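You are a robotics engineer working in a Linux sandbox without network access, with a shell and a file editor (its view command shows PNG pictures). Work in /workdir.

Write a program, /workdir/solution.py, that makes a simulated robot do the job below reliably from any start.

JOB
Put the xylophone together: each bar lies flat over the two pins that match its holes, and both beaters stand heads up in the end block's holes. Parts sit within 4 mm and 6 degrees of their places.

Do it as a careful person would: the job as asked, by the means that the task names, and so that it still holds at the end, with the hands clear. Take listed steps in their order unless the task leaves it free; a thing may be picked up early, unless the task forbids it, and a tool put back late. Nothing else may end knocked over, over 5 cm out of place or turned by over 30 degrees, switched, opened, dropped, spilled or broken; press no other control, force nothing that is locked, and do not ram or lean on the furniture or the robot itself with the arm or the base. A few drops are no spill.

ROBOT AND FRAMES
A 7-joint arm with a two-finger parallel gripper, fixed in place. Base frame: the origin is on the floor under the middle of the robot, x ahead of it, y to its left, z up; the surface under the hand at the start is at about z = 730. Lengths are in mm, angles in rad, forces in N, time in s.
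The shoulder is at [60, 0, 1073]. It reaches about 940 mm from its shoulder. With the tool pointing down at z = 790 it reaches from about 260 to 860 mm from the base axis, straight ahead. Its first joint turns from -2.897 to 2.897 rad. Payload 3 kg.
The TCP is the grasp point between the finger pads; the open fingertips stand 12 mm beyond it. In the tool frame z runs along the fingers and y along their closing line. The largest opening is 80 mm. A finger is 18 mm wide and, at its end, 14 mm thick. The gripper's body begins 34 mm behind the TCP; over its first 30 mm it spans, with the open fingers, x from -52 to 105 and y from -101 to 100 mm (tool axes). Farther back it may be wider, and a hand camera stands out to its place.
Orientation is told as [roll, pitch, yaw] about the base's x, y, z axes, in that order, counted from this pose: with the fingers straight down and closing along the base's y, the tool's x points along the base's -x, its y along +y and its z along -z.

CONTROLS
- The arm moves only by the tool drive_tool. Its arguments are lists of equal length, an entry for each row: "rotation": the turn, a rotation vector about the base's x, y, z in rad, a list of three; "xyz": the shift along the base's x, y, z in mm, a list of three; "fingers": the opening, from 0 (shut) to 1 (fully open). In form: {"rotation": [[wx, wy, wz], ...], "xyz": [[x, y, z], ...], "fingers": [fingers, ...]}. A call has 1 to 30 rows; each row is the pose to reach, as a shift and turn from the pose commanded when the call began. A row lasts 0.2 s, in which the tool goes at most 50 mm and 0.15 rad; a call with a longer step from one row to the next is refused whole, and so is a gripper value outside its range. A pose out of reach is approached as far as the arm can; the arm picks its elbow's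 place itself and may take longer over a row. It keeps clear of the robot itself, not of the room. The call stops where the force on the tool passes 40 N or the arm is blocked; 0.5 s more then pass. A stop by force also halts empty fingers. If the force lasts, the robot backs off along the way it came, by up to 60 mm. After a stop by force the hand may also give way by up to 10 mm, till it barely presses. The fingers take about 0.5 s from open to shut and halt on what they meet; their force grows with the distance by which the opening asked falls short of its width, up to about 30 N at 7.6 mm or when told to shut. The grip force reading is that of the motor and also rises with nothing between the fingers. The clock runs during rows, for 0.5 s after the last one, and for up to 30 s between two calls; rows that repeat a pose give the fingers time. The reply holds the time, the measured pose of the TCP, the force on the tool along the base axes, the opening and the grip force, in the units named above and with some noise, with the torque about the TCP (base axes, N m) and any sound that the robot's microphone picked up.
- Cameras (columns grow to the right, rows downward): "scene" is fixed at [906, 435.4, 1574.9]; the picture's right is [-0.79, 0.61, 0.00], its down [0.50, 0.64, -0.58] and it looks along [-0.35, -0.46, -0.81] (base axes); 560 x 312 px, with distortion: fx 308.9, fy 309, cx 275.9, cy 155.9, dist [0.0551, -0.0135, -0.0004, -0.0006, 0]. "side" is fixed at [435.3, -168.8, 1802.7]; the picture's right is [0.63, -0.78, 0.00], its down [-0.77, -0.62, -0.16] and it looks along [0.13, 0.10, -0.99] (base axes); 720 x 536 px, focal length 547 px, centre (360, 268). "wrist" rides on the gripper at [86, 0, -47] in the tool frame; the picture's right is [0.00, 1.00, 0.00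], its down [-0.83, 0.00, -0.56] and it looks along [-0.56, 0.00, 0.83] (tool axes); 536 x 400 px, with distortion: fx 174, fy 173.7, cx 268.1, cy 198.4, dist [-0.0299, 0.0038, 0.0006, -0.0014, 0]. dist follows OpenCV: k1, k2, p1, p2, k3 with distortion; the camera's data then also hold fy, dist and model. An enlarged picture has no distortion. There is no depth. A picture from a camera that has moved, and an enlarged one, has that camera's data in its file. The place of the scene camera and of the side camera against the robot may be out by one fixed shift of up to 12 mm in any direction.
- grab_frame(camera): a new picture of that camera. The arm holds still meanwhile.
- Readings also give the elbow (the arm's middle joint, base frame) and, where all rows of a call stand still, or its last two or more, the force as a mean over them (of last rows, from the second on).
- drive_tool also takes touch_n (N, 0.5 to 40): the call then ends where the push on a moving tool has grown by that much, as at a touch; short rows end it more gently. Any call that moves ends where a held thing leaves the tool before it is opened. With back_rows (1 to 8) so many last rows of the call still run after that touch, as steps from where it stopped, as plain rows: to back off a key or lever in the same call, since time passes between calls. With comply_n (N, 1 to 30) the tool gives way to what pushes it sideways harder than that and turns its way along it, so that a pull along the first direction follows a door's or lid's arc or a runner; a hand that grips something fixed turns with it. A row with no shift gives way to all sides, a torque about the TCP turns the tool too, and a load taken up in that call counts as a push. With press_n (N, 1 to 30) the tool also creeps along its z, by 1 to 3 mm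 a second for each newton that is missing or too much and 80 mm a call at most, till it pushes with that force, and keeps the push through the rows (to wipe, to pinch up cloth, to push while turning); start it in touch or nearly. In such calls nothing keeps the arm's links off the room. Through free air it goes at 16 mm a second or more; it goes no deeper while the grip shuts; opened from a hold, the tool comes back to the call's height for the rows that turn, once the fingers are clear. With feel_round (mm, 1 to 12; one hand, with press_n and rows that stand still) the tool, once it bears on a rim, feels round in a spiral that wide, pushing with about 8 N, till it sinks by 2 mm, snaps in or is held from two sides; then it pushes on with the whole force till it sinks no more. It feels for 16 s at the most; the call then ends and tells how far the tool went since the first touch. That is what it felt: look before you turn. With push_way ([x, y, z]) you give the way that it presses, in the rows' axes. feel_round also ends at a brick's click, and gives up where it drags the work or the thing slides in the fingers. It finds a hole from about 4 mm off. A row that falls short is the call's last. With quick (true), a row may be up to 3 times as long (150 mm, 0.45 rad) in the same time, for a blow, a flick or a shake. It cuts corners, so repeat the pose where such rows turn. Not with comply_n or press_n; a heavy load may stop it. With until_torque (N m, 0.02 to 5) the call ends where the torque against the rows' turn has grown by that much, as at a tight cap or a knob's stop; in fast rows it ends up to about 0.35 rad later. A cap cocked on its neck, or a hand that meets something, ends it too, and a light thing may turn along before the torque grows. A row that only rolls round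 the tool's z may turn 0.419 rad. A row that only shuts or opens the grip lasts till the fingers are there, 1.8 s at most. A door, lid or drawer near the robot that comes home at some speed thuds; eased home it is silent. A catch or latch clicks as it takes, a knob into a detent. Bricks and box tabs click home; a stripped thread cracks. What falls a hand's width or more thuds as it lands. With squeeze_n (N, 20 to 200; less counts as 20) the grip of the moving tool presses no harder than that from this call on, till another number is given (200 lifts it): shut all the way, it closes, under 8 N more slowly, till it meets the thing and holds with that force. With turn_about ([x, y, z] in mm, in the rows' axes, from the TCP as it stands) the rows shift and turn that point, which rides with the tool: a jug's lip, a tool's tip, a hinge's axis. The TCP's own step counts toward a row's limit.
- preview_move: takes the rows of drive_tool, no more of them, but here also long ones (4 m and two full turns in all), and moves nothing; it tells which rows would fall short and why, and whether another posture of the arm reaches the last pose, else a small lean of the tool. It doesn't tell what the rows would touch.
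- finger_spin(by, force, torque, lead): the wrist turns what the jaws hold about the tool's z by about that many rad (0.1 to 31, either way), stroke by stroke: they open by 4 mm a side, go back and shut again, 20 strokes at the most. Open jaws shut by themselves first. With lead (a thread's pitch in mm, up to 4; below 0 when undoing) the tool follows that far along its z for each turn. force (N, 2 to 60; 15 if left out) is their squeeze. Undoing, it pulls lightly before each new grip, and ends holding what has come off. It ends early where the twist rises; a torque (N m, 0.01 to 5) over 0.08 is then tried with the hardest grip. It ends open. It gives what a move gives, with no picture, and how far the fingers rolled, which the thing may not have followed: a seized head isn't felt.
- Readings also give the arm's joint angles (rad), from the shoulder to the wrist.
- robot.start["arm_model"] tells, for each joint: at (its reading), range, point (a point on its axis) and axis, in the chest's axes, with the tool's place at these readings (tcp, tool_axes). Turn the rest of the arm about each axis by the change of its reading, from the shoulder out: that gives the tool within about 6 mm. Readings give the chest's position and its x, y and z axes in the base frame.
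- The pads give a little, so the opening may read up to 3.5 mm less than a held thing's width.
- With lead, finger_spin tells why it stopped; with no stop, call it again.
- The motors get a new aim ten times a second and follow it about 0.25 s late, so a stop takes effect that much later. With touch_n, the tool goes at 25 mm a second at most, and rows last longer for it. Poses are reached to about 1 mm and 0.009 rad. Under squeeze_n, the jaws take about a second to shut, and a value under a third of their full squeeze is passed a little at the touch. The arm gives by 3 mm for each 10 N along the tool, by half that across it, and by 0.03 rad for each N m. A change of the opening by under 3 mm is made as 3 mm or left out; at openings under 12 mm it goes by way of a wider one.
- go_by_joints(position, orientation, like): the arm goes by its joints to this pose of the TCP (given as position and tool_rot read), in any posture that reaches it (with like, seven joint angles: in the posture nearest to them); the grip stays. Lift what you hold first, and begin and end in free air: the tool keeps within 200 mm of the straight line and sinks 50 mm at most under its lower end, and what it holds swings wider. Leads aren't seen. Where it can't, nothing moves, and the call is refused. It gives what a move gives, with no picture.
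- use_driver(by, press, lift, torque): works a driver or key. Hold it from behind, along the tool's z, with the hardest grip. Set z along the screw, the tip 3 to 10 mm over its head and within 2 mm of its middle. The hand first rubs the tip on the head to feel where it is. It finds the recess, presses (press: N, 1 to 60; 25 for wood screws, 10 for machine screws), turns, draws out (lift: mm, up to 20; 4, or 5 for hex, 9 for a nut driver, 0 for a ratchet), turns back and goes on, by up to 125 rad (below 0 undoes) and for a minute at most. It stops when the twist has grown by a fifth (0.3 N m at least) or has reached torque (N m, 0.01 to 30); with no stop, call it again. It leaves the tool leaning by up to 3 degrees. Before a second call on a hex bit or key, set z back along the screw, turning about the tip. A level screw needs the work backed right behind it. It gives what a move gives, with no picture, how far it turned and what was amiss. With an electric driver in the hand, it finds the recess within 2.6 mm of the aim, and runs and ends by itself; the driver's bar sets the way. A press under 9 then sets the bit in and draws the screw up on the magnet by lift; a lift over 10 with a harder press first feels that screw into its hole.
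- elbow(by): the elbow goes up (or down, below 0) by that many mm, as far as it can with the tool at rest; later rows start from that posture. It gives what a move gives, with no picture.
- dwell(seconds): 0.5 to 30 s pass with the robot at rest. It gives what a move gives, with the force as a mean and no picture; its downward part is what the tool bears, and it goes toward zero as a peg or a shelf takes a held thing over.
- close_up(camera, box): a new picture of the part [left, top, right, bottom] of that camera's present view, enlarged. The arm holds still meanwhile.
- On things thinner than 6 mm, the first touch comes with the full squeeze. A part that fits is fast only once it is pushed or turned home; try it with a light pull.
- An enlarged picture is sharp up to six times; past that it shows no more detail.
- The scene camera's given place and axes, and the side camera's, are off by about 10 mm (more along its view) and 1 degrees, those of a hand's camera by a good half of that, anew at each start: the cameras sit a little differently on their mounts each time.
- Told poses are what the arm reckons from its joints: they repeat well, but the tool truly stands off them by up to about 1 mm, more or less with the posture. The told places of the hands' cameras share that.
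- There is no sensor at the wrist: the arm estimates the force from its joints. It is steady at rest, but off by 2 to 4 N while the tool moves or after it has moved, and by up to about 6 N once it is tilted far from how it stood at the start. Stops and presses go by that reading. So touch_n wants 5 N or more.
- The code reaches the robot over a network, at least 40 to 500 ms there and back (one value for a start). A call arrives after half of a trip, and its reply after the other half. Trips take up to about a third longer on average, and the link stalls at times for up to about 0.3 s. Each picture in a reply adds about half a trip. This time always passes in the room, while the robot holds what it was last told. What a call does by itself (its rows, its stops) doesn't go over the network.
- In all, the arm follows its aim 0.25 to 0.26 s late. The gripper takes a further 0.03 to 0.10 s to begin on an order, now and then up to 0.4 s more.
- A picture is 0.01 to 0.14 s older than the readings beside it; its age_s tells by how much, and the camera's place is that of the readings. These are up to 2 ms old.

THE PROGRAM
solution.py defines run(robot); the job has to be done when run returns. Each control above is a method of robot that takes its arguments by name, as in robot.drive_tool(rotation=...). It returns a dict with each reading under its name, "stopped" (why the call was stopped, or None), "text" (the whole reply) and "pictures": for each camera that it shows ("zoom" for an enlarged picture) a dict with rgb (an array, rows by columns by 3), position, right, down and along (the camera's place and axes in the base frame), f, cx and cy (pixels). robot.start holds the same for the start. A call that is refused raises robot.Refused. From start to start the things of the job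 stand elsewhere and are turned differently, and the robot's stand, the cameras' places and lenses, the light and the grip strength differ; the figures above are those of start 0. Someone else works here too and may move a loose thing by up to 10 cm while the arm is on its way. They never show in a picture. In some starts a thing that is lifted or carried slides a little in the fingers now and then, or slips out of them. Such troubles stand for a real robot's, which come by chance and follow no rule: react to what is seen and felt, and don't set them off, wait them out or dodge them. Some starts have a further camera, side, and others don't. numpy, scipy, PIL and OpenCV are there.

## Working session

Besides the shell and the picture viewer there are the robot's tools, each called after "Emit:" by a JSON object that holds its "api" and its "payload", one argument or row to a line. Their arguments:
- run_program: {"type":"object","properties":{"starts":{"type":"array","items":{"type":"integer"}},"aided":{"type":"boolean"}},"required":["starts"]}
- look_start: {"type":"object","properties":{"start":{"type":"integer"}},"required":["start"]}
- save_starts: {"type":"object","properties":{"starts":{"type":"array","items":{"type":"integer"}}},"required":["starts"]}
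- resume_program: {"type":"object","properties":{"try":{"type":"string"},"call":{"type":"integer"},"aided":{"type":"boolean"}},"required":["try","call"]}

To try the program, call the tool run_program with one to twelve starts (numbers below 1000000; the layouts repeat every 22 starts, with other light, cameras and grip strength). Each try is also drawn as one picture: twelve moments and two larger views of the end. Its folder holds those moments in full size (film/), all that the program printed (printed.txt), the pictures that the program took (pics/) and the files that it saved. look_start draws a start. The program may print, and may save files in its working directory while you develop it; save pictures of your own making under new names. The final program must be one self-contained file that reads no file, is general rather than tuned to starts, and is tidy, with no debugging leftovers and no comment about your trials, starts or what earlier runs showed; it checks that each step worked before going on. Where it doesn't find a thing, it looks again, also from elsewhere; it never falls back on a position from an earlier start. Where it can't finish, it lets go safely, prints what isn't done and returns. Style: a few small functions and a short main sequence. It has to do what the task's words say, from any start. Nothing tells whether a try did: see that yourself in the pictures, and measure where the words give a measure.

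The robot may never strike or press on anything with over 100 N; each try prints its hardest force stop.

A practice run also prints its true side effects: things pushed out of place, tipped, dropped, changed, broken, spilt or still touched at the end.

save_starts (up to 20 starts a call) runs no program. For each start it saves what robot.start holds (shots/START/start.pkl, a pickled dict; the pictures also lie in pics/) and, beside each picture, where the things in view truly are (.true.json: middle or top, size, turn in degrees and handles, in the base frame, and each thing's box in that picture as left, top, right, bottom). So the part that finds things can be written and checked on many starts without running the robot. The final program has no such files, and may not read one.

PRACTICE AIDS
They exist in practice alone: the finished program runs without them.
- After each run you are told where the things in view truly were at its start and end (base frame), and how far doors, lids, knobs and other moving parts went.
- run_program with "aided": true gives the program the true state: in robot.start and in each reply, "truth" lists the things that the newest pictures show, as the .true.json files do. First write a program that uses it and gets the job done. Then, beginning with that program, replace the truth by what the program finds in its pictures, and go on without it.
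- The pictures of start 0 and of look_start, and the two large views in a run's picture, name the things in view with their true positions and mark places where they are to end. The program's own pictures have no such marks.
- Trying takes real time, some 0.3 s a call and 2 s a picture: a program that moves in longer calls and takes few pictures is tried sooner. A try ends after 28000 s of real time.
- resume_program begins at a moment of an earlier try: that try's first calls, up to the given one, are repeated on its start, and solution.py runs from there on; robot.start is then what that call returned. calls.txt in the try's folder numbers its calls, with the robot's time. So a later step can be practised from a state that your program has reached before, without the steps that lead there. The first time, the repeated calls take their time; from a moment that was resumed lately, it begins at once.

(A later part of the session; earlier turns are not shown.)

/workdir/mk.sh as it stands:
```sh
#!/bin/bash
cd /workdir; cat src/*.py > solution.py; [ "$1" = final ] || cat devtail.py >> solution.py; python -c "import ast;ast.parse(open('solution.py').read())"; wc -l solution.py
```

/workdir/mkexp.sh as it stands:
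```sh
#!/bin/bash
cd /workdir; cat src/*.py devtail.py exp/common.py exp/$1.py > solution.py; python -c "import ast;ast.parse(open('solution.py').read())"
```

```bash
cd /workdir && sed -n 351,700p src/e_job.py
```

```text
def draw_clear(bench, part):
    """Presses the shut fingers on the part and slides it into the open."""
    arm, along = bench.arm, part.where[:3, 0]
    presses = []
    for shift, yaw, lean in product(either_way(0, 20, 40), np.arange(4) * np.pi / 2, either_way(0, 0.25, 0.5)):
        top = apply(part.where, (part.grip + shift) * X) + (part.THICK / 2 + 9 * abs(lean)) * Z
        hand = pose(top, attitude(heading(along) + yaw) @ turn(lean * Y)) @ pose(-FINGERTIP * Z)
        presses.append((60 * abs(lean) + abs(shift) / 2, hand, 0))
    hand, _ = choose(bench, presses, part) or (None, 0)
    ways = [] if hand is None else [
        (shift, gain) for gain, shift in ways_out(bench, part)
        if stretch(pose(shift) @ hand) < 5 and bench.has_room(pose(shift) @ hand, 0, 0.8, part)]
    if not ways:
        raise Impasse("there is no room to take it")
    arm.opening = 0
    bench.travel(raised(hand, 20))
    arm.feel_to(raised(hand, -6), stride=2, force=5)
    arm.drive(path(arm.aim, pose(best(ways)[0]) @ arm.aim, 4), press_n=7, push_way=[0, 0, -1])
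    arm.aim = arm.hand
    arm.move(raised(arm.aim, 40), stride=10)


def hover_over(bench, part):
    """Goes over the part till it is seen from there to lie as planned; gives the grasp."""
    grasp = plan_grasp(bench, part)
    for _ in range(3):
        bench.travel(raised(grasp, 65))
        if not bench.confirm(part, part.where):
            raise Trouble("it is not where it was")
        planned, grasp = grasp, plan_grasp(bench, part)
        if norm((grasp - planned)[:3], axis=0) @ [60, 60, 0, 1] < 25:
            return grasp
    bench.travel(raised(grasp, 65))
    return grasp


def take_hold(bench, part, grasp):
    """Shuts the fingers on the part, once the hand has got to the grasp."""
    arm = bench.arm
    reached = arm.feel_to(grasp) < 4
    if reached:
        arm.grip(0)
    if not (reached and part.widths[0] < arm.width < part.widths[1]):
        bench.misses.append(grasp)
        raise Trouble("the fingers do not get hold of it")
    # The fingers square the part up. A bar's x is counted away from the camera.
    hold = inv(grasp) @ part.where
    along = unit(hold[:3, 0] * [1, 0, 1]) * (-np.sign(hold[0, 0]) if isinstance(part, Bar) else 1)
    bench.held, bench.hold = part, pose(hold[:3, 3] * [1, 0, 1], np.c_[along, Y, np.cross(along, Y)])
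    if isinstance(part, Bar):
        roll = wrap(2 * heading(hold[:3, 1] @ bench.hold[:3, 1:3])) / 2
        if arm.width < part.THICK + 2:
            roll = np.copysign(np.pi / 2, roll)
        bench.hold = bench.hold @ pose(axes=turn(roll * (abs(roll) > 0.1) * X))
    bench.frame.fitted.discard(part)
    bench.grasps, bench.misses = bench.grasps + 1, []


def pick_up(bench, part):
    arm = bench.arm
    if part in bench.strays:
        grasp = plan_grasp(bench, part)
        bench.travel(raised(grasp, 65))
    else:
        grasp = hover_over(bench, part)
    arm.move(grasp @ pose(-24 * Z))
    take_hold(bench, part, grasp)
    arm.move(raised(grasp, 50), stride=12)


def put_back(bench):
    """Sets the held part down on a free place of the racks; a bar on its edge is tipped over."""
    arm, part, hold = bench.arm, bench.held, bench.hold
    on_edge, pitch = abs(hold[1, 1]) < 0.5, np.arctan(hold[2, 0] / hold[0, 0])
    middle = apply(hold, part.grip * X) + 19 * on_edge * Y
    options = []
    for rack, yaw, lift in product(bench.racks, (0, np.pi), range(-2, 20, 2)):
        axes = attitude(heading(rack[:3, 0]) + yaw) @ turn(pitch * Y)
        hand = pose(rack[:3, 3] + lift * Z - axes @ middle, axes)
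        if bench.space(part, rack) > 30:
            options.append((5 * lift + abs(norm(rack[:2, 3]) - 620) / 4, hand, arm.width + 14))
    hand, _ = choose(bench, options) or (None, 0)
    if hand is None:
        raise Trouble("there is no place for it")
    bench.travel(raised(hand, 25))
    arm.feel_to(hand, stride=2, force=5)
    if on_edge:
        arm.grip(50)
        arm.move(arm.aim @ pose(18 * Y), raised(arm.aim @ pose(33 * Y), 6), stride=4)


# ---------------------------------------------------------------- putting in

def hand_for(bench, seat, lift=0.0):
    """The hand's pose that has the held part `lift` mm over a seat."""
    return raised(bench.frame.where @ seat, lift) @ inv(bench.hold)


def let_go(bench, opening):
    bench.arm.grip(opening)
    bench.count_in(bench.held)
    bench.held = None


def line_up(bench, seat, lift, look):
    """Brings the held part `lift` mm over a seat; `look` measures both from there."""
    ends = surface_points(bench.held.boxes, 400)
    for _ in range(5):
        bench.travel(hand_for(bench, seat, lift))
        if not look():
            bench.find_frame_again()
        elif abs(apply((bench.arm.hand - hand_for(bench, seat, lift)) @ bench.hold, ends)).max() < 4:
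            return
    raise Trouble("it does not line up")


def seat_bar(bench, bar):
    """Lowers the bar over the pins that match its holes, as far as the fingers have room."""
    arm, pins = bench.arm, Frame.PIN_TOP - Frame.FELT

    def look():
        view = arm.look()
        bench.see_in_hand(view)
        return bench.see_frame(view)

    if bench.hold[1, 1] < 0.999 or abs(bench.hold[2, 0]) > 0.4 or abs(arm.width - bar.WIDTH + 1) > 2:
        raise Trouble("it is held askew")
    if bench.space(bar, raised(bench.frame.where @ bar.seat, pins + 12)) < bar.THICK / 2:
        raise Impasse("something lies over its pins")
    if not bench.has_room(hand_for(bench, bar.seat, pins + 12), 32, 2):
        raise Trouble("the hand has no room over its pins")
    line_up(bench, bar.seat, pins + 12, look)
    short = next((gap for gap in np.arange(0.5, 15, 0.5)
                  if bench.has_room(hand_for(bench, bar.seat, gap), 32, 0.8)), 15)
    arm.move(hand_for(bench, bar.seat, pins + 4), stride=5)
    if arm.feel_to(hand_for(bench, bar.seat, short), stride=2) + short > 16 or arm.width < 3:
        raise Trouble("it does not go over the pins")
    let_go(bench, 32)
    arm.move(raised(arm.aim, 70), stride=15)


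def turn_seat(bench, beater, lifts):
    """Turns the beater's seat about its axis, so that the hand has room and reach at these heights."""
    seats = []
    for angle in np.radians(np.arange(10, 175, 5)):
        seat = pose(beater.seat[:3, 3], turn(angle * Z) @ UPRIGHT)
        hand = hand_for(bench, seat)
        room = min(min(bench.gaps(raised(hand, lift), 22, beater)) for lift in lifts)
        strain = max(stretch(hand @ pose(-50 * Z)) + 10, 0)
        seats.append((seat, min(room, 6) - 0.2 * strain - abs(angle - 0.95)))
    beater.seat = best(seats)[0]


def sink_beater(bench, beater, lift):
    """Lowers the beater from `lift` mm to the bottom of its hole, and leaves it to come to rest."""
    arm = bench.arm

    def way_left():
        return (arm.hand - hand_for(bench, beater.seat))[2, 3]

    arm.move(hand_for(bench, beater.seat, lift), stride=4)
    arm.feel_to(hand_for(bench, beater.seat, -4), stride=1.2)
    if way_left() > 6 and arm.width > 3:
        arm.feel_round()
    if way_left() > 6 or arm.width < 3:
        raise Trouble("it does not go into the hole")
    let_go(bench, 22)
    arm.back_off(50)
    arm.wait(3)


def stand_beater(bench, beater):
    """Stands the held beater, head up, in its hole in the end block."""
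    arm, frame = bench.arm, bench.frame
    hole, depth = np.r_[beater.seat[:2, 3], frame.BLOCK_TOP], frame.HOLE_DEPTH

    def look():
        view = arm.look(apply(frame.where, hole + 18 * np.vstack([np.eye(3), -np.eye(3)])))
        bench.see_in_hand(arm.look(), view)
        found = fit([bench.past_parts(view)], Hole(hole), frame.where, SHIFTED, 4)
        return bench.move_frame(found, Hole.sure)

    if bench.hold[0, 0] < 0.99 or not -35 < bench.hold[0, 3] < 12 or bench.hold[2, 3] > 7:
        raise Trouble("it is held askew")
    # It is carried low and level toward the end block, and raised upright only there.
    along = apply(inv(frame.where), arm.aim[:3, 3])[1]
    near = apply(frame.where, [0, np.clip(along, -260, 0), frame.PIN_TOP + 30])
    bench.travel(pose(near, attitude(heading(-arm.aim[:3, 0]))))
    turn_seat(bench, beater, (0, depth + 20))
    # From a little aside and behind, the camera sees the hole between the palm and the pads.
    for gap in (38, 10):
        (above, aside, ahead), tip = arm.mount[:3, 3], apply(bench.hold, beater.TIP)
        back = max(ahead + (-22 - ahead) * (above + gap - tip[0]) / above - tip[2], 5)
        line_up(bench, beater.seat @ pose([0, -np.copysign(11, aside), -back]), depth + gap, look)
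    arm.move(hand_for(bench, beater.seat, depth + 10), stride=4)
    sink_beater(bench, beater, depth + 4)


def straighten(bench, beater):
    """Stands a beater up anew for as long as it comes to rest at the full play of its hole."""
    arm = bench.arm
    for _ in range(8):
        bench.hold, arm.opening = pose(-15 * X), 22
        turn_seat(bench, beater, [0])
        grasp = hand_for(bench, beater.seat)
        bench.travel(grasp @ pose(-50 * Z))
        if not beater.LEANING < bench.see_in_seat(beater) < beater.slack:
            return
        take_hold(bench, beater, grasp)
        arm.move(raised(grasp, 3), stride=2)
        bench.see_in_hand(arm.look())
        sink_beater(bench, beater, 3)
    raise Trouble("it keeps leaning")


def check(bench, part):
    """Makes sure, from more than one place if need be, that the part sits well in its seat."""
    off = bench.see_in_seat(part)
    for yaw in (0, 0.7, -0.7):
        if off > part.slack:
            bench.face(part.where[:3, 3], yaw, 180)
            bench.see_frame(bench.arm.look())
            off = bench.see_in_seat(part)
    if off > part.slack:
        bench.find_again(part)
    elif isinstance(part, Beater) and off > part.LEANING:
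        straighten(bench, part)
    if part not in bench.frame.fitted:
        raise Trouble("it is not in its seat")


# ---------------------------------------------------------------- the job

def recover(bench):
    """Gets the hand empty and clear after a mishap."""
    arm, part = bench.arm, bench.held
    if part:
        arm.grip(0)
        if arm.width > 3:
            try:
                arm.drive(path(arm.aim, raised(arm.aim, 35), 10))
                put_back(bench)
            except Trouble:
                if arm.width > 3:
                    arm.feel_to(raised(arm.aim, TABLE - arm.aim[2, 3]))
        bench.held, part.where = None, arm.hand @ bench.hold
        if norm((part.where - bench.frame.where @ part.seat)[:2, 3]) < 4:
            bench.count_in(part)
    if arm.aim[2, 3] < bench.frame.where[2, 3] + 160:
        arm.grip(arm.opening or arm.width + 14)
        arm.back_off(50)
    arm.wait(2)


def fit_part(bench, part):
    """Takes one part to its seat, starting over from wherever a mishap leaves it."""
    fitted = bench.frame.fitted
    for _ in range(7):
        try:
            if part not in fitted and (part in bench.strays or part.where is None):
                bench.see_neighbours(part)
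                bench.find_again(part)
            if part not in fitted:
                pick_up(bench, part)
                (seat_bar if isinstance(part, Bar) else stand_beater)(bench, part)
            check(bench, part)
            bench.done.add(part)
            return
        except Trouble as trouble:
            print(f"{part.name}: {trouble}")
            bench.strays.add(part)
            recover(bench)
            if isinstance(trouble, Impasse):
                return


def get_bearings(bench):
    """Finds the frame, calibrates the camera on it, and finds the parts."""
    for _ in range(3):
        try:
            bench.find_frame()
            bench.calibrate()
            bench.survey(bench.survey(bench.parts, SURVEY[:2], thorough=False), SURVEY)
            found = [part for part in bench.parts if part.where is not None]
            bench.racks = [part.where for part in found if part in bench.bars]
            bench.fixtures = [box.at(part.where) for part in found for box in part.supports]
            return
        except Trouble as trouble:
            print(f"frame: {trouble}")
    raise Trouble("the frame cannot be measured")


def share_out_holes(bench):
    """The beater that is nearer to the robot goes first, and into the farther hole."""
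    bench.beaters.sort(key=lambda part: np.inf if part.where is None else norm(part.where[:3, 3] - SHOULDER))
    holes = sorted(Frame.HOLES, key=lambda hole: -norm(apply(bench.frame.where, hole) - SHOULDER))
    for beater, hole in zip(bench.beaters, holes):
        beater.seat = pose(hole + (Beater.LENGTH / 2 - Frame.HOLE_DEPTH) * Z, UPRIGHT)


def assemble(bench):
    # Every other bar goes first: with no neighbours yet, it can be lowered right onto the felt.
    bars = bench.bars[::2] + bench.bars[1::2]
    for part in 2 * bars + 2 * bench.beaters:
        if part not in bench.done:
            fit_part(bench, part)


def inspect(bench):
    """Goes over all parts again and mends what is amiss, till none has had to be touched."""
    for _ in range(3):
        grasps = bench.grasps
        bench.find_frame_again()
        for part in bench.parts:
            bench.done.discard(part)
            fit_part(bench, part)
        if bench.grasps == grasps:
            return


def run(robot):
    bench = Bench(robot)
    try:
        get_bearings(bench)
        share_out_holes(bench)
        assemble(bench)
        inspect(bench)
    except Trouble as trouble:
        print(trouble)
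    undone = [part.name for part in bench.parts if part not in bench.done]
    print("not done: " + ", ".join(undone) if undone else "the xylophone is together")
```

```bash
cd /workdir && cat devtail.py && cat exp/common.py exp/drop.py && cat ev.sh tr.sh && ls exp runs
```

```text
# ======== development only
import pickle, traceback, sys
_run, _fit, _LOG = run, fit, []
def _d(T): return ' '.join(f'{x:.1f}' for x in np.r_[T[:3,3],np.degrees(heading(T[:3,0])),np.degrees(np.arcsin(np.clip(T[2,0],-1,1))),np.degrees(np.arcsin(np.clip(T[2,1],-1,1)))])
_OUT=[]
def _say(*a): _OUT.append(' '.join(map(str,a)))
def fit(views, model, start, freedom, within, *k):
    T,a=_fit(views,model,start,freedom,within,*k); who=sys._getframe(1).f_code.co_name
    if who not in('<listcomp>','spot','<genexpr>','fit_loose','fit_level','look_round','candidates'):
        extra=''
        if who=='see_in_hand': extra='hand '+_d(inv(views[0].hand)@T)
        _say(f'    {who} {model.name} {a:.2f} [{_d(T)}] moved [{_d(inv(start)@T)}]',extra)
    return T,a
_spot=spot
def spot(*a,**k):
    T,s=_spot(*a,**k); _say(f'    spot {a[1].name} {s:.2f} [{_d(T)}]'); return T,s
_fl=fit_loose
def fit_loose(v,p,g):
    T,s=_fl(v,p,g)
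    if sys._getframe(1).f_code.co_name=='confirm' or s>.4: _say(sys._getframe(1).f_code.co_name[:4],f'    loose {p.name} {s:.2f} [{_d(T)}] from [{_d(g)}]')
    return T,s
_solve=solve_mount
def solve_mount(*a):
    m,F=_solve(*a); _say('    MOUNT',np.round(m[:3,3],2).tolist(),Rotation.from_matrix(m[:3,:3]).as_rotvec().round(5).tolist()); _say('    FRAME',_d(F),[round(agreement([v],a[1],F),2) for v in a[0]]); return m,F
_mp=Bench.move_part
def _move_part(s,p,fits):
    w,sc=best(fits); r=_mp(s,p,fits)
    if len(fits)>1: _say('    ROUND',p.name,r,f'{sc:.2f}',_d(w))
    return r
Bench.move_part=_move_part
_th=take_hold
def take_hold(b,p,g):
    _say('    GRASP',_d(inv(g)@p.where),'lean',np.round(g[:3,2],2).tolist(),'open',round(b.arm.opening)); _th(b,p,g); _say('    HOLD',_d(b.hold))
_print=print
def print(*a): _say('!!',*a); _print(*a)
class _R:
    def __init__(s,r): s.r=r; s.start=r.start; s.Refused=r.Refused; s.truth={}
    def __getattr__(s,n):
        def call(**k):
            r=getattr(s.r,n)(**k); q=dict(r)
            if 'pictures' in q: q['pictures']={c:dict(p,rgb=cv2.imencode('.png',p['rgb'])[1]) for c,p in q['pictures'].items()}
            _LOG.append((n,k,q)); f=sys._getframe(1); st=[]
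            while f and len(st)<4:
                if f.f_code.co_name not in('drive','look','run'): st.append(f.f_code.co_name)
                f=f.f_back
            if n=='close_up':
                _say(len(_LOG),'look','<'.join(st[:3]),round(r['pictures']['zoom']['f']))
                for t in r.get('truth') or []:
                    key=t['name']; v=(t.get('centre'),t.get('yaw'),t.get('tilt'))
                    if v not in s.truth.setdefault(key,[]): s.truth[key].append(v); _say('       TRUE',key,*v)
            else: _say(len(_LOG),n,'<'.join(st[:3]),len(k.get('xyz',[])),'t',r.get('time'),r.get('position'),r.get('contact_force'),'w',r.get('gripper_width'),'q',np.round(r.get('joint angles',[]),1).tolist(),(r['stopped'] or '')[:90],'REACH' if 'out of reach' in r['text'] else '',*[l for l in r['text'].split('\n') if 'sound' in l or 'heard' in l or 'feel_round' in k and ('fe' in l or 'sank' in l)])
            return r
        return call
def run(robot):
    try: _run(_R(robot))
    except Exception: print(traceback.format_exc())
    finally:
        if 'Replay' not in type(robot).__name__:
            open('trace.txt','w').write('\n'.join(_OUT)+'\n'); pickle.dump((robot.start,_LOG),open('log.pkl','wb'))

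def _bench(robot, mount, frame, lens, fitted=True):
    import types
    if 'position' not in robot.start: robot.start=robot.dwell(seconds=0.5)
    robot.start=dict(robot.start); robot.start['pictures']={'wrist':dict(lens,rgb=np.zeros((400,536,3),np.uint8),position=[0,0,0],right=[1,0,0],down=[0,1,0],along=[0,0,1])}
    b=Bench(robot); b.arm.mount=pose(mount[0],turn(mount[1])); b.frame.where=pose(frame[:3],turn(np.radians(frame[3])*Z))
    if fitted:
        for p in b.bars: b.count_in(p)
    return b
def _lean_fit(views,beater,frame):
    seat=frame.where@beater.seat; piv=pose(-65*X)
    starts=[seat@piv@pose(axes=turn([0,a,b]))@inv(piv) for a,b in product((-.05,-.025,0,.025,.05),repeat=2)]
    starts.sort(key=lambda s:-agreement(views,beater,s))
    T,s=best(_fit(views,beater,st,[3,20,20,0,20,20],2.5) for st in starts[:5])
    L=inv(frame.where)@T; c=L[:3,3]-beater.seat[:3,3]; tilt=np.degrees(L[:2,0]); tip=c[:2]-79.6*L[:2,0]; rim=c[:2]-50.6*L[:2,0]
    return T,f'score {s:.2f} centre {c.round(1)} tilt {tilt.round(1)} tip {tip.round(1)} rim {rim.round(1)}'

_drive=Arm.drive; _RNG=[None]; _PLAN={}; P_DROP=dict(bar=.45,beater=.85)
def _drop_drive(self,poses,**o):
    f=sys._getframe(1); names=[]; bench=None
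    while f:
        names.append(f.f_code.co_name); bench=bench or f.f_locals.get('bench'); f=f.f_back
    if _RNG[0] is None: _RNG[0]=np.random.default_rng(int(abs(self.robot.start['position'][0]*10))+SEED)
    rng=_RNG[0]
    if bench and bench.held and 'move' in names and 'recover' not in names:
        p=bench.held
        if p not in _PLAN: _PLAN[p]=rng.choice(['pick_up','travel','travel','travel']+['line_up']*isinstance(p,Beater)) if rng.random()<P_DROP['bar' if isinstance(p,Bar) else 'beater'] else None
        if _PLAN[p] in names:
            _PLAN[p]=None
            k=int(rng.integers(1,len(poses)+1)); first=max(k-4,0)
            if first: _drive(self,poses[:first])
            rows=poses[first:k+1]; n=len(rows)
            self.state=self.robot.drive_tool(xyz=[(r-self.aim)[:3,3].tolist() for r in rows],rotation=[turn_between(self.aim,r).tolist() for r in rows],fingers=[0.]*max(n-2,0)+[.45]*min(n,2))
            self.aim=self.hand; _drive(self,[self.aim]*3)
            self.state=dict(self.state,stopped=f'INJECTED drop at {self.hand[:3,3].round()}'); return False
    return _drive(self,poses,**o)
Arm.drive=_drop_drive; SEED=2
#!/bin/bash
# ev.sh run pattern occurrence before after [filter-out]
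f=/workdir/runs/$1/trace.txt; n=$(grep -n -E "$2" $f | sed -n "$3p" | cut -d: -f1)
sed -n "$((n-$4)),$((n+$5))p" $f | sed -e 's/drive_tool //; s/_drop_drive<//; s/xylophone //; s/the commanded pose.*//; s/stopped in row/STOP/; s/the force on the tool//' | grep -v -E "${6:-^$}" | cut -c1-175
#!/bin/bash
# tr.sh run pattern-start lines
f=/workdir/runs/$1/trace.txt; n=$(grep -n -m1 -E "$2" $f | cut -d: -f1); sed -n "$((n-${4:-0})),$((n+$3))p" $f | sed -e 's/<<module>//; s/<_run_code//; s/drive_tool //; s/xylophone //; s/the commanded pose.*//' | cut -c1-${5:-190}
exp:
common.py
drop.py
e1.py
e2.py
e3.py
e4.py
e5.py
untwist.py

runs:
003_start0
004_start0
005_start0
006_start0
007_start0
008_start0
008_start2
008_start20
008_start6
009_start0
010_start0
011_start0
012_start0
012_start6
013_start1
013_start2
013_start21
013_start3
013_start5
013_start7
013_start8
013_start9
014_start21
014_start7
014_start8
015_start21
016_start21
017_start21
018_start21
019_start21
020_start21
021_start10
021_start11
021_start12
021_start13
021_start4
021_start6
022_start10
022_start11
022_start12
022_start6
023_start14
023_start16
023_start21
023_start7
024_start16
```

```bash
cd /workdir && ./mkexp.sh drop && wc -l solution.py
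```

```text
1501 solution.py
```

Emit:
{"api": "run_program", "payload": {
  "starts": [14,16],
  "aided": true
}}

```text
start 14: the program ran to its end; ended at 656 s after 309 calls; force stops 0; side effects: none; picture: runs/025_start14/film.png
truly, at the start (base frame, mm): red xylophone bar middle [547.0, 215.0, 755.0], turned -90.0 degrees; orange xylophone bar middle [612.0, -375.0, 755.0], turned -90.0 degrees; yellow xylophone bar middle [677.0, 215.0, 755.0], turned -90.0 degrees; green xylophone bar middle [482.0, -375.0, 755.0], turned -90.0 degrees; teal xylophone bar middle [677.0, -375.0, 755.0], turned -90.0 degrees; blue xylophone bar middle [482.0, 215.0, 755.0], turned -90.0 degrees; purple xylophone bar middle [547.0, -375.0, 755.0], turned -90.0 degrees; pink xylophone bar middle [612.0, 215.0, 755.0], turned -90.0 degrees; xylophone beater middle [743.0, 205.0, 762.0], turned 0.0 degrees; xylophone beater middle [743.0, -365.0, 762.0], turned 180.0 degrees; xylophone frame middle [627.0, -80.0, 774.0], turned -90.0 degrees; plywood board middle [607.0, -80.0, 746.0], turned -90.0 degrees
truly, at the end (base frame, mm): red xylophone bar middle [627.0, 57.0, 788.0], turned -180.0 degrees; orange xylophone bar middle [627.0, 21.0, 788.0], turned 0.0 degrees; yellow xylophone bar middle [627.0, -17.0, 788.0], turned -180.0 degrees; green xylophone bar middle [626.0, -55.0, 788.0], turned 0.0 degrees; teal xylophone bar middle [627.0, -92.0, 788.0], turned 0.0 degrees; blue xylophone bar middle [626.0, -128.0, 788.0], turned 180.0 degrees; purple xylophone bar middle [628.0, -163.0, 788.0], turned 0.0 degrees; pink xylophone bar middle [626.0, -202.0, 788.0], turned -180.0 degrees; xylophone beater middle [654.0, -237.0, 830.0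], turned -137.0 degrees; xylophone beater middle [600.0, -239.0, 830.0], turned 31.0 degrees; xylophone frame middle [627.0, -80.0, 774.0], turned -90.0 degrees; plywood board middle [607.0, -80.0, 746.0], turned -90.0 degrees; red t-shirt middle [919.0, -367.0, 761.0], its own corners (two of the hem, then the upper outer ends) [[896.0, -396.0, 731.0], [904.0, -333.0, 731.0], [895.0, -280.0, 731.0], [957.0, -406.0, 731.0]], the middle of its top edge [931.0, -346.0, 788.0], 20% lying open
truly, parts that move: top right linen drawer slides from 0 (shut) to 304 (open) mm: 0 at the start, 0 to 0 on the way, 0 at the end
pink bar: INJECTED drop at [ 628. -203.  833.]
pink bar: it is not in its seat
green bar: INJECTED drop at [ 482. -376.  785.]
purple bar: stopped in row 6: the held thing left the tool; the commanded pose is now the measured one
purple bar: INJECTED drop at [ 628. -166.  833.]
beater: INJECTED drop at [627. -82. 835.]
the xylophone is together

start 16: the program ran to its end; ended at 746 s after 347 calls; force stops 0; side effects: none; picture: runs/025_start16/film.png
truly, at the start (base frame, mm): red xylophone bar middle [597.0, 215.0, 755.0], turned -90.0 degrees; orange xylophone bar middle [662.0, -375.0, 755.0], turned -90.0 degrees; yellow xylophone bar middle [727.0, 215.0, 755.0], turned -90.0 degrees; green xylophone bar middle [532.0, -375.0, 755.0], turned -90.0 degrees; teal xylophone bar middle [727.0, -375.0, 755.0], turned -90.0 degrees; blue xylophone bar middle [532.0, 215.0, 755.0], turned -90.0 degrees; purple xylophone bar middle [597.0, -375.0, 755.0], turned -90.0 degrees; pink xylophone bar middle [662.0, 215.0, 755.0], turned -90.0 degrees; xylophone beater middle [793.0, 205.0, 762.0], turned 0.0 degrees;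 xylophone beater middle [793.0, -365.0, 762.0], turned 180.0 degrees
truly, at the end (base frame, mm): red xylophone bar middle [677.0, 57.0, 788.0], turned 180.0 degrees; orange xylophone bar middle [677.0, 20.0, 788.0], turned 0.0 degrees; yellow xylophone bar middle [676.0, -17.0, 788.0], turned 180.0 degrees; green xylophone bar middle [677.0, -52.0, 788.0], turned -180.0 degrees; teal xylophone bar middle [677.0, -90.0, 788.0], turned 0.0 degrees; blue xylophone bar middle [676.0, -128.0, 788.0], turned -180.0 degrees; purple xylophone bar middle [677.0, -165.0, 788.0], turned 0.0 degrees; pink xylophone bar middle [678.0, -201.0, 788.0], turned -179.0 degrees; xylophone beater middle [705.0, -237.0, 830.0], turned -125.0 degrees; xylophone beater middle [650.0, -238.0, 830.0], turned 29.0 degrees; xylophone frame middle [677.0, -80.0, 774.0], turned -90.0 degrees; plywood board middle [657.0, -80.0, 746.0], turned -90.0 degrees
truly, parts that move: top right linen drawer slides from 0 (shut) to 304 (open) mm: 0 at the start, 0 to 0 on the way, 0 at the end
blue bar: stopped in row 4: the held thing left the tool; the commanded pose is now the measured one
green bar: INJECTED drop at [ 637. -145.  833.]
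green bar: the fingers do not get hold of it
purple bar: INJECTED drop at [ 597. -376.  785.]
beater: INJECTED drop at [677. -81. 836.]
beater: INJECTED drop at [ 792. -380.  814.]
the xylophone is together
```

```bash
cd /workdir && grep -n -E '!!|GRASP|HOLD|ROUND|go_by|draw_clear|put_back' runs/025_start16/trace.txt | cut -c1-190 | sed -e 's/drive_tool //; s/_drop_drive<//' | head -90; echo; grep -n -E '!!|ROUND|go_by|draw_clear|put_back' runs/025_start14/trace.txt | cut -c1-190 | sed -e 's/drive_tool //; s/_drop_drive<//' | head -50; head -30 runs/025_start14/trace.txt | cut -c1-170
```

```text
82:    GRASP 0.0 0.0 9.4 180.0 0.0 0.0 lean [0.0, 0.0, -1.0] open 43
85:    HOLD 0.0 0.0 9.4 180.0 0.0 0.0
103:    GRASP -0.0 0.0 9.4 180.0 0.0 0.0 lean [0.0, 0.0, -1.0] open 43
106:    HOLD -0.0 0.0 9.4 180.0 0.0 0.0
108:!! blue bar: stopped in row 4: the held thing left the tool; the commanded pose is now the measured one
123:    ROUND blue bar True 0.98 532.5 215.2 755.6 88.8 0.0 -1.0
126:    GRASP 0.0 0.0 9.3 -180.0 -0.0 -0.0 lean [0.02, 0.0, -1.0] open 43
129:    HOLD 0.0 0.0 9.3 180.0 -0.0 0.0
147:    GRASP 0.0 0.0 9.4 0.0 0.0 0.0 lean [0.0, 0.0, -1.0] open 43
150:    HOLD 0.0 0.0 9.4 180.0 0.0 0.0
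155:!! green bar: INJECTED drop at [ 637. -145.  833.]
171:    ROUND green bar True 0.82 594.3 -169.7 781.4 142.5 -28.8 1.4
175:    GRASP 14.1 0.0 10.2 0.0 3.4 0.0 lean [0.32, -0.28, -0.9] open 43
177:!! green bar: the fingers do not get hold of it
193:    ROUND green bar True 0.84 594.2 -169.4 781.6 142.4 -28.6 1.9
196:    GRASP 14.1 -0.0 10.2 -180.0 -3.4 0.0 lean [0.4, -0.35, -0.85] open 33
199:    HOLD 14.1 0.0 10.2 180.0 -3.4 0.0
218:    GRASP 0.0 0.0 9.4 -0.0 0.0 0.0 lean [0.0, 0.0, -1.0] open 43
221:    HOLD 0.0 0.0 9.4 180.0 0.0 0.0
239:    GRASP 0.0 0.0 9.4 0.0 0.0 0.0 lean [0.0, 0.0, -1.0] open 43
242:    HOLD 0.0 0.0 9.4 180.0 0.0 0.0
245:!! purple bar: INJECTED drop at [ 597. -376.  785.]
260:    ROUND purple bar True 0.91 597.7 -375.5 756.0 89.9 0.1 -1.1
264:    GRASP 0.0 0.0 9.4 -0.0 -0.0 0.0 lean [0.02, 0.0, -1.0] open 43
267:    HOLD 0.0 0.0 9.4 180.0 0.0 0.0
286:    GRASP 0.0 0.0 9.4 0.0 0.0 0.0 lean [0.0, 0.0, -1.0] open 43
289:    HOLD 0.0 0.0 9.4 180.0 0.0 0.0
310:    GRASP 0.0 0.0 9.4 -180.0 0.0 0.0 lean [0.0, 0.0, -1.0] open 43
313:    HOLD 0.0 0.0 9.4 180.0 0.0 0.0
332:    GRASP 0.0 0.0 9.4 180.0 0.0 0.0 lean [0.0, 0.0, -1.0] open 43
335:    HOLD 0.0 0.0 9.4 180.0 0.0 0.0
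354:    GRASP -14.4 0.0 1.0 -0.0 0.0 0.0 lean [0.0, 0.0, -1.0] open 17
357:    HOLD -14.4 0.0 1.0 -0.0 0.0 0.0
362:!! beater: INJECTED drop at [677. -81. 836.]
378:    ROUND beater True 0.79 673.9 -98.8 803.8 90.3 3.0 -0.0
382:    GRASP -14.4 0.0 5.0 0.0 -0.0 0.0 lean [-0.0, 0.05, -1.0] open 17
385:    HOLD -14.4 0.0 5.0 0.0 -0.0 0.0
414:    GRASP -15.0 0.0 -0.0 0.0 0.0 -0.0 lean [0.58, 0.82, 0.0] open 22
417:    HOLD -15.0 0.0 -0.0 0.0 0.0 0.0
437:    GRASP -14.4 0.0 1.0 -0.0 0.0 13.8 lean [0.24, -0.0, -0.97] open 17
440:    HOLD -14.4 0.0 1.0 -0.0 0.0 0.0
444:!! beater: INJECTED drop at [ 792. -380.  814.]
459:    ROUND beater True 0.79 792.4 -364.0 763.2 -90.3 0.1 0.1
462:    GRASP -14.4 -0.0 1.0 -0.0 -0.0 13.7 lean [0.24, -0.0, -0.97] open 17
465:    HOLD -14.4 -0.0 1.0 -0.0 -0.0 0.0
495:    GRASP -15.0 -0.0 -0.0 0.0 0.0 -0.0 lean [0.58, 0.82, 0.0] open 22
498:    HOLD -15.0 -0.0 -0.0 0.0 0.0 0.0
536:!! the xylophone is together

84:!! pink bar: INJECTED drop at [ 628. -203.  833.]
116:    ROUND pink bar True 0.97 624.8 -158.2 788.7 14.3 -0.0 -0.0
117:!! pink bar: it is not in its seat
128:    ROUND pink bar True 0.97 624.9 -158.1 789.2 14.3 -0.1 -0.8
179:!! green bar: INJECTED drop at [ 482. -376.  785.]
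193:    ROUND green bar True 1.00 482.5 -375.9 755.9 89.8 -0.0 -3.4
245:!! purple bar: stopped in row 6: the held thing left the tool; the commanded pose is now the measured one
260:    ROUND purple bar True 0.86 546.6 -375.3 755.3 99.5 0.1 -5.7
272:!! purple bar: INJECTED drop at [ 628. -166.  833.]
357:!! beater: INJECTED drop at [627. -82. 835.]
372:    ROUND beater True 0.78 622.7 -100.3 802.8 89.9 2.6 -0.0
478:!! the xylophone is together
1 look look_from_room<find_frame<get_bearings 530
       TRUE red xylophone bar [547.0, 215.0, 755.0] -90.0 0
       TRUE orange xylophone bar [612.0, -375.0, 755.0] -90.0 0
       TRUE yellow xylophone bar [677.0, 215.0, 755.0] -90.0 0
       TRUE green xylophone bar [482.0, -375.0, 755.0] -90.0 0
       TRUE teal xylophone bar [677.0, -375.0, 755.0] -90.0 0
       TRUE blue xylophone bar [482.0, 215.0, 755.0] -90.0 0
       TRUE purple xylophone bar [547.0, -375.0, 755.0] -90.0 0
       TRUE pink xylophone bar [612.0, 215.0, 755.0] -90.0 0
       TRUE xylophone beater [743.0, 205.0, 762.0] 0.0 90
       TRUE xylophone beater [743.0, -365.0, 762.0] 180.0 90
       TRUE xylophone frame [627.0, -80.0, 774.0] -90.0 0
       TRUE plywood board [607.0, -80.0, 746.0] -90.0 0
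2 drive_tool _drop_drive<feel_to<find_frame 16 t 15.7 [595.9, -83.2, 1010.7] [0.3, 0.4, -1.2] w 80.0 q [-0.4, 0.1, 0.3, 2.2, -0.0, 0.9, 0.0]  
3 look find_frame<get_bearings<<module> 161
    spot frame 0.94 [635.3 -77.2 733.9 -0.3 -0.0 -0.5]
4 drive_tool _drop_drive<move<travel 18 t 22.4 [636.7, -116.1, 878.3] [-0.3, -0.4, -1.7] w 80.0 q [-0.6, 0.4, 0.4, 2.1, -0.3, 0.7, -1.6]  
5 look calibrate<get_bearings<<module> 200
       TRUE red t-shirt [919.0, -367.0, 761.0] None None
    spot frame 0.85 [621.4 -74.5 734.2 -0.2 0.5 0.0]
6 drive_tool _drop_drive<move<travel 20 t 28.9 [657.9, -216.3, 881.4] [-0.5, 0.7, -1.1] w 80.0 q [-0.7, 0.6, 0.3, 1.7, 0.3, 1.1, -0.6]  
7 drive_tool _drop_drive<move<travel 1 t 29.8 [658.0, -216.3, 881.6] [-0.5, 0.6, -1.3] w 80.0 q [-0.7, 0.6, 0.3, 1.7, 0.3, 1.1, -0.6]  
8 look calibrate<get_bearings<<module> 274
    spot frame 0.81 [633.8 -72.3 737.5 -0.2 0.2 -0.6]
9 drive_tool _drop_drive<move<travel 8 t 33.9 [673.1, -158.0, 859.3] [-1.7, 1.1, -0.5] w 80.0 q [-0.3, 0.5, 0.1, 1.9, -0.1, 0.7, -0.2]  
10 look calibrate<get_bearings<<module> 195
    spot frame 0.93 [633.9 -74.3 733.3 -0.2 0.3 -0.6]
11 drive_tool _drop_drive<move<travel 7 t 37.8 [589.1, -77.6, 908.5] [-0.4, 0.7, 0.0] w 80.0 q [-0.5, 0.2, 0.3, 2.5, 0.2, -0.0, -0.4]  
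12 look calibrate<get_bearings<<module> 194
    spot frame 0.95 [636.8 -74.9 737.6 -0.3 0.4 -0.4]
```

View /workdir/runs/025_start16/film.png

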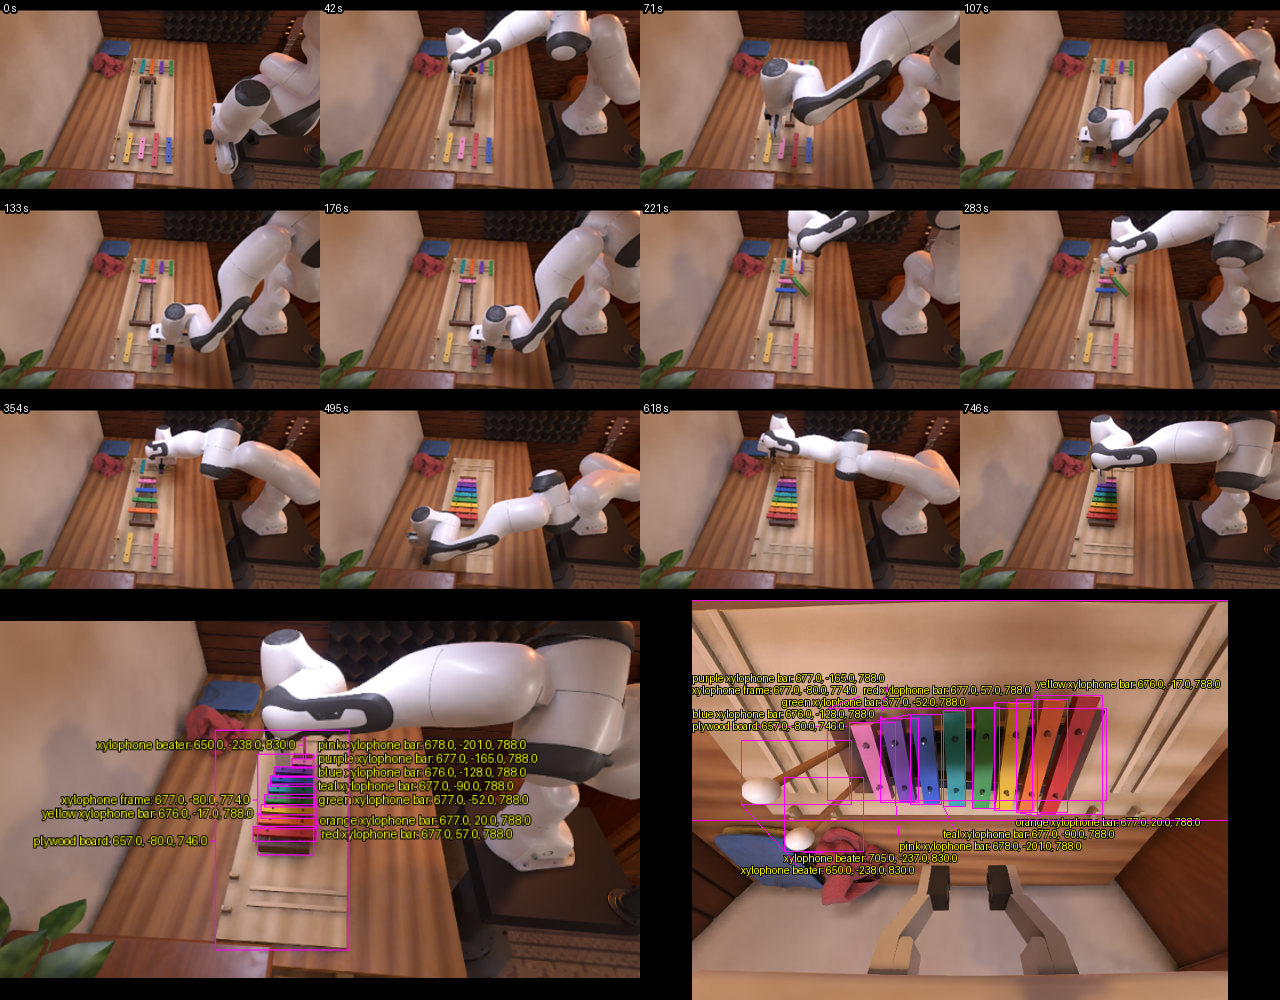

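```bash
cd /workdir && cp -r src bak/src_025 && ./mk.sh
```

```text
1464 solution.py
```

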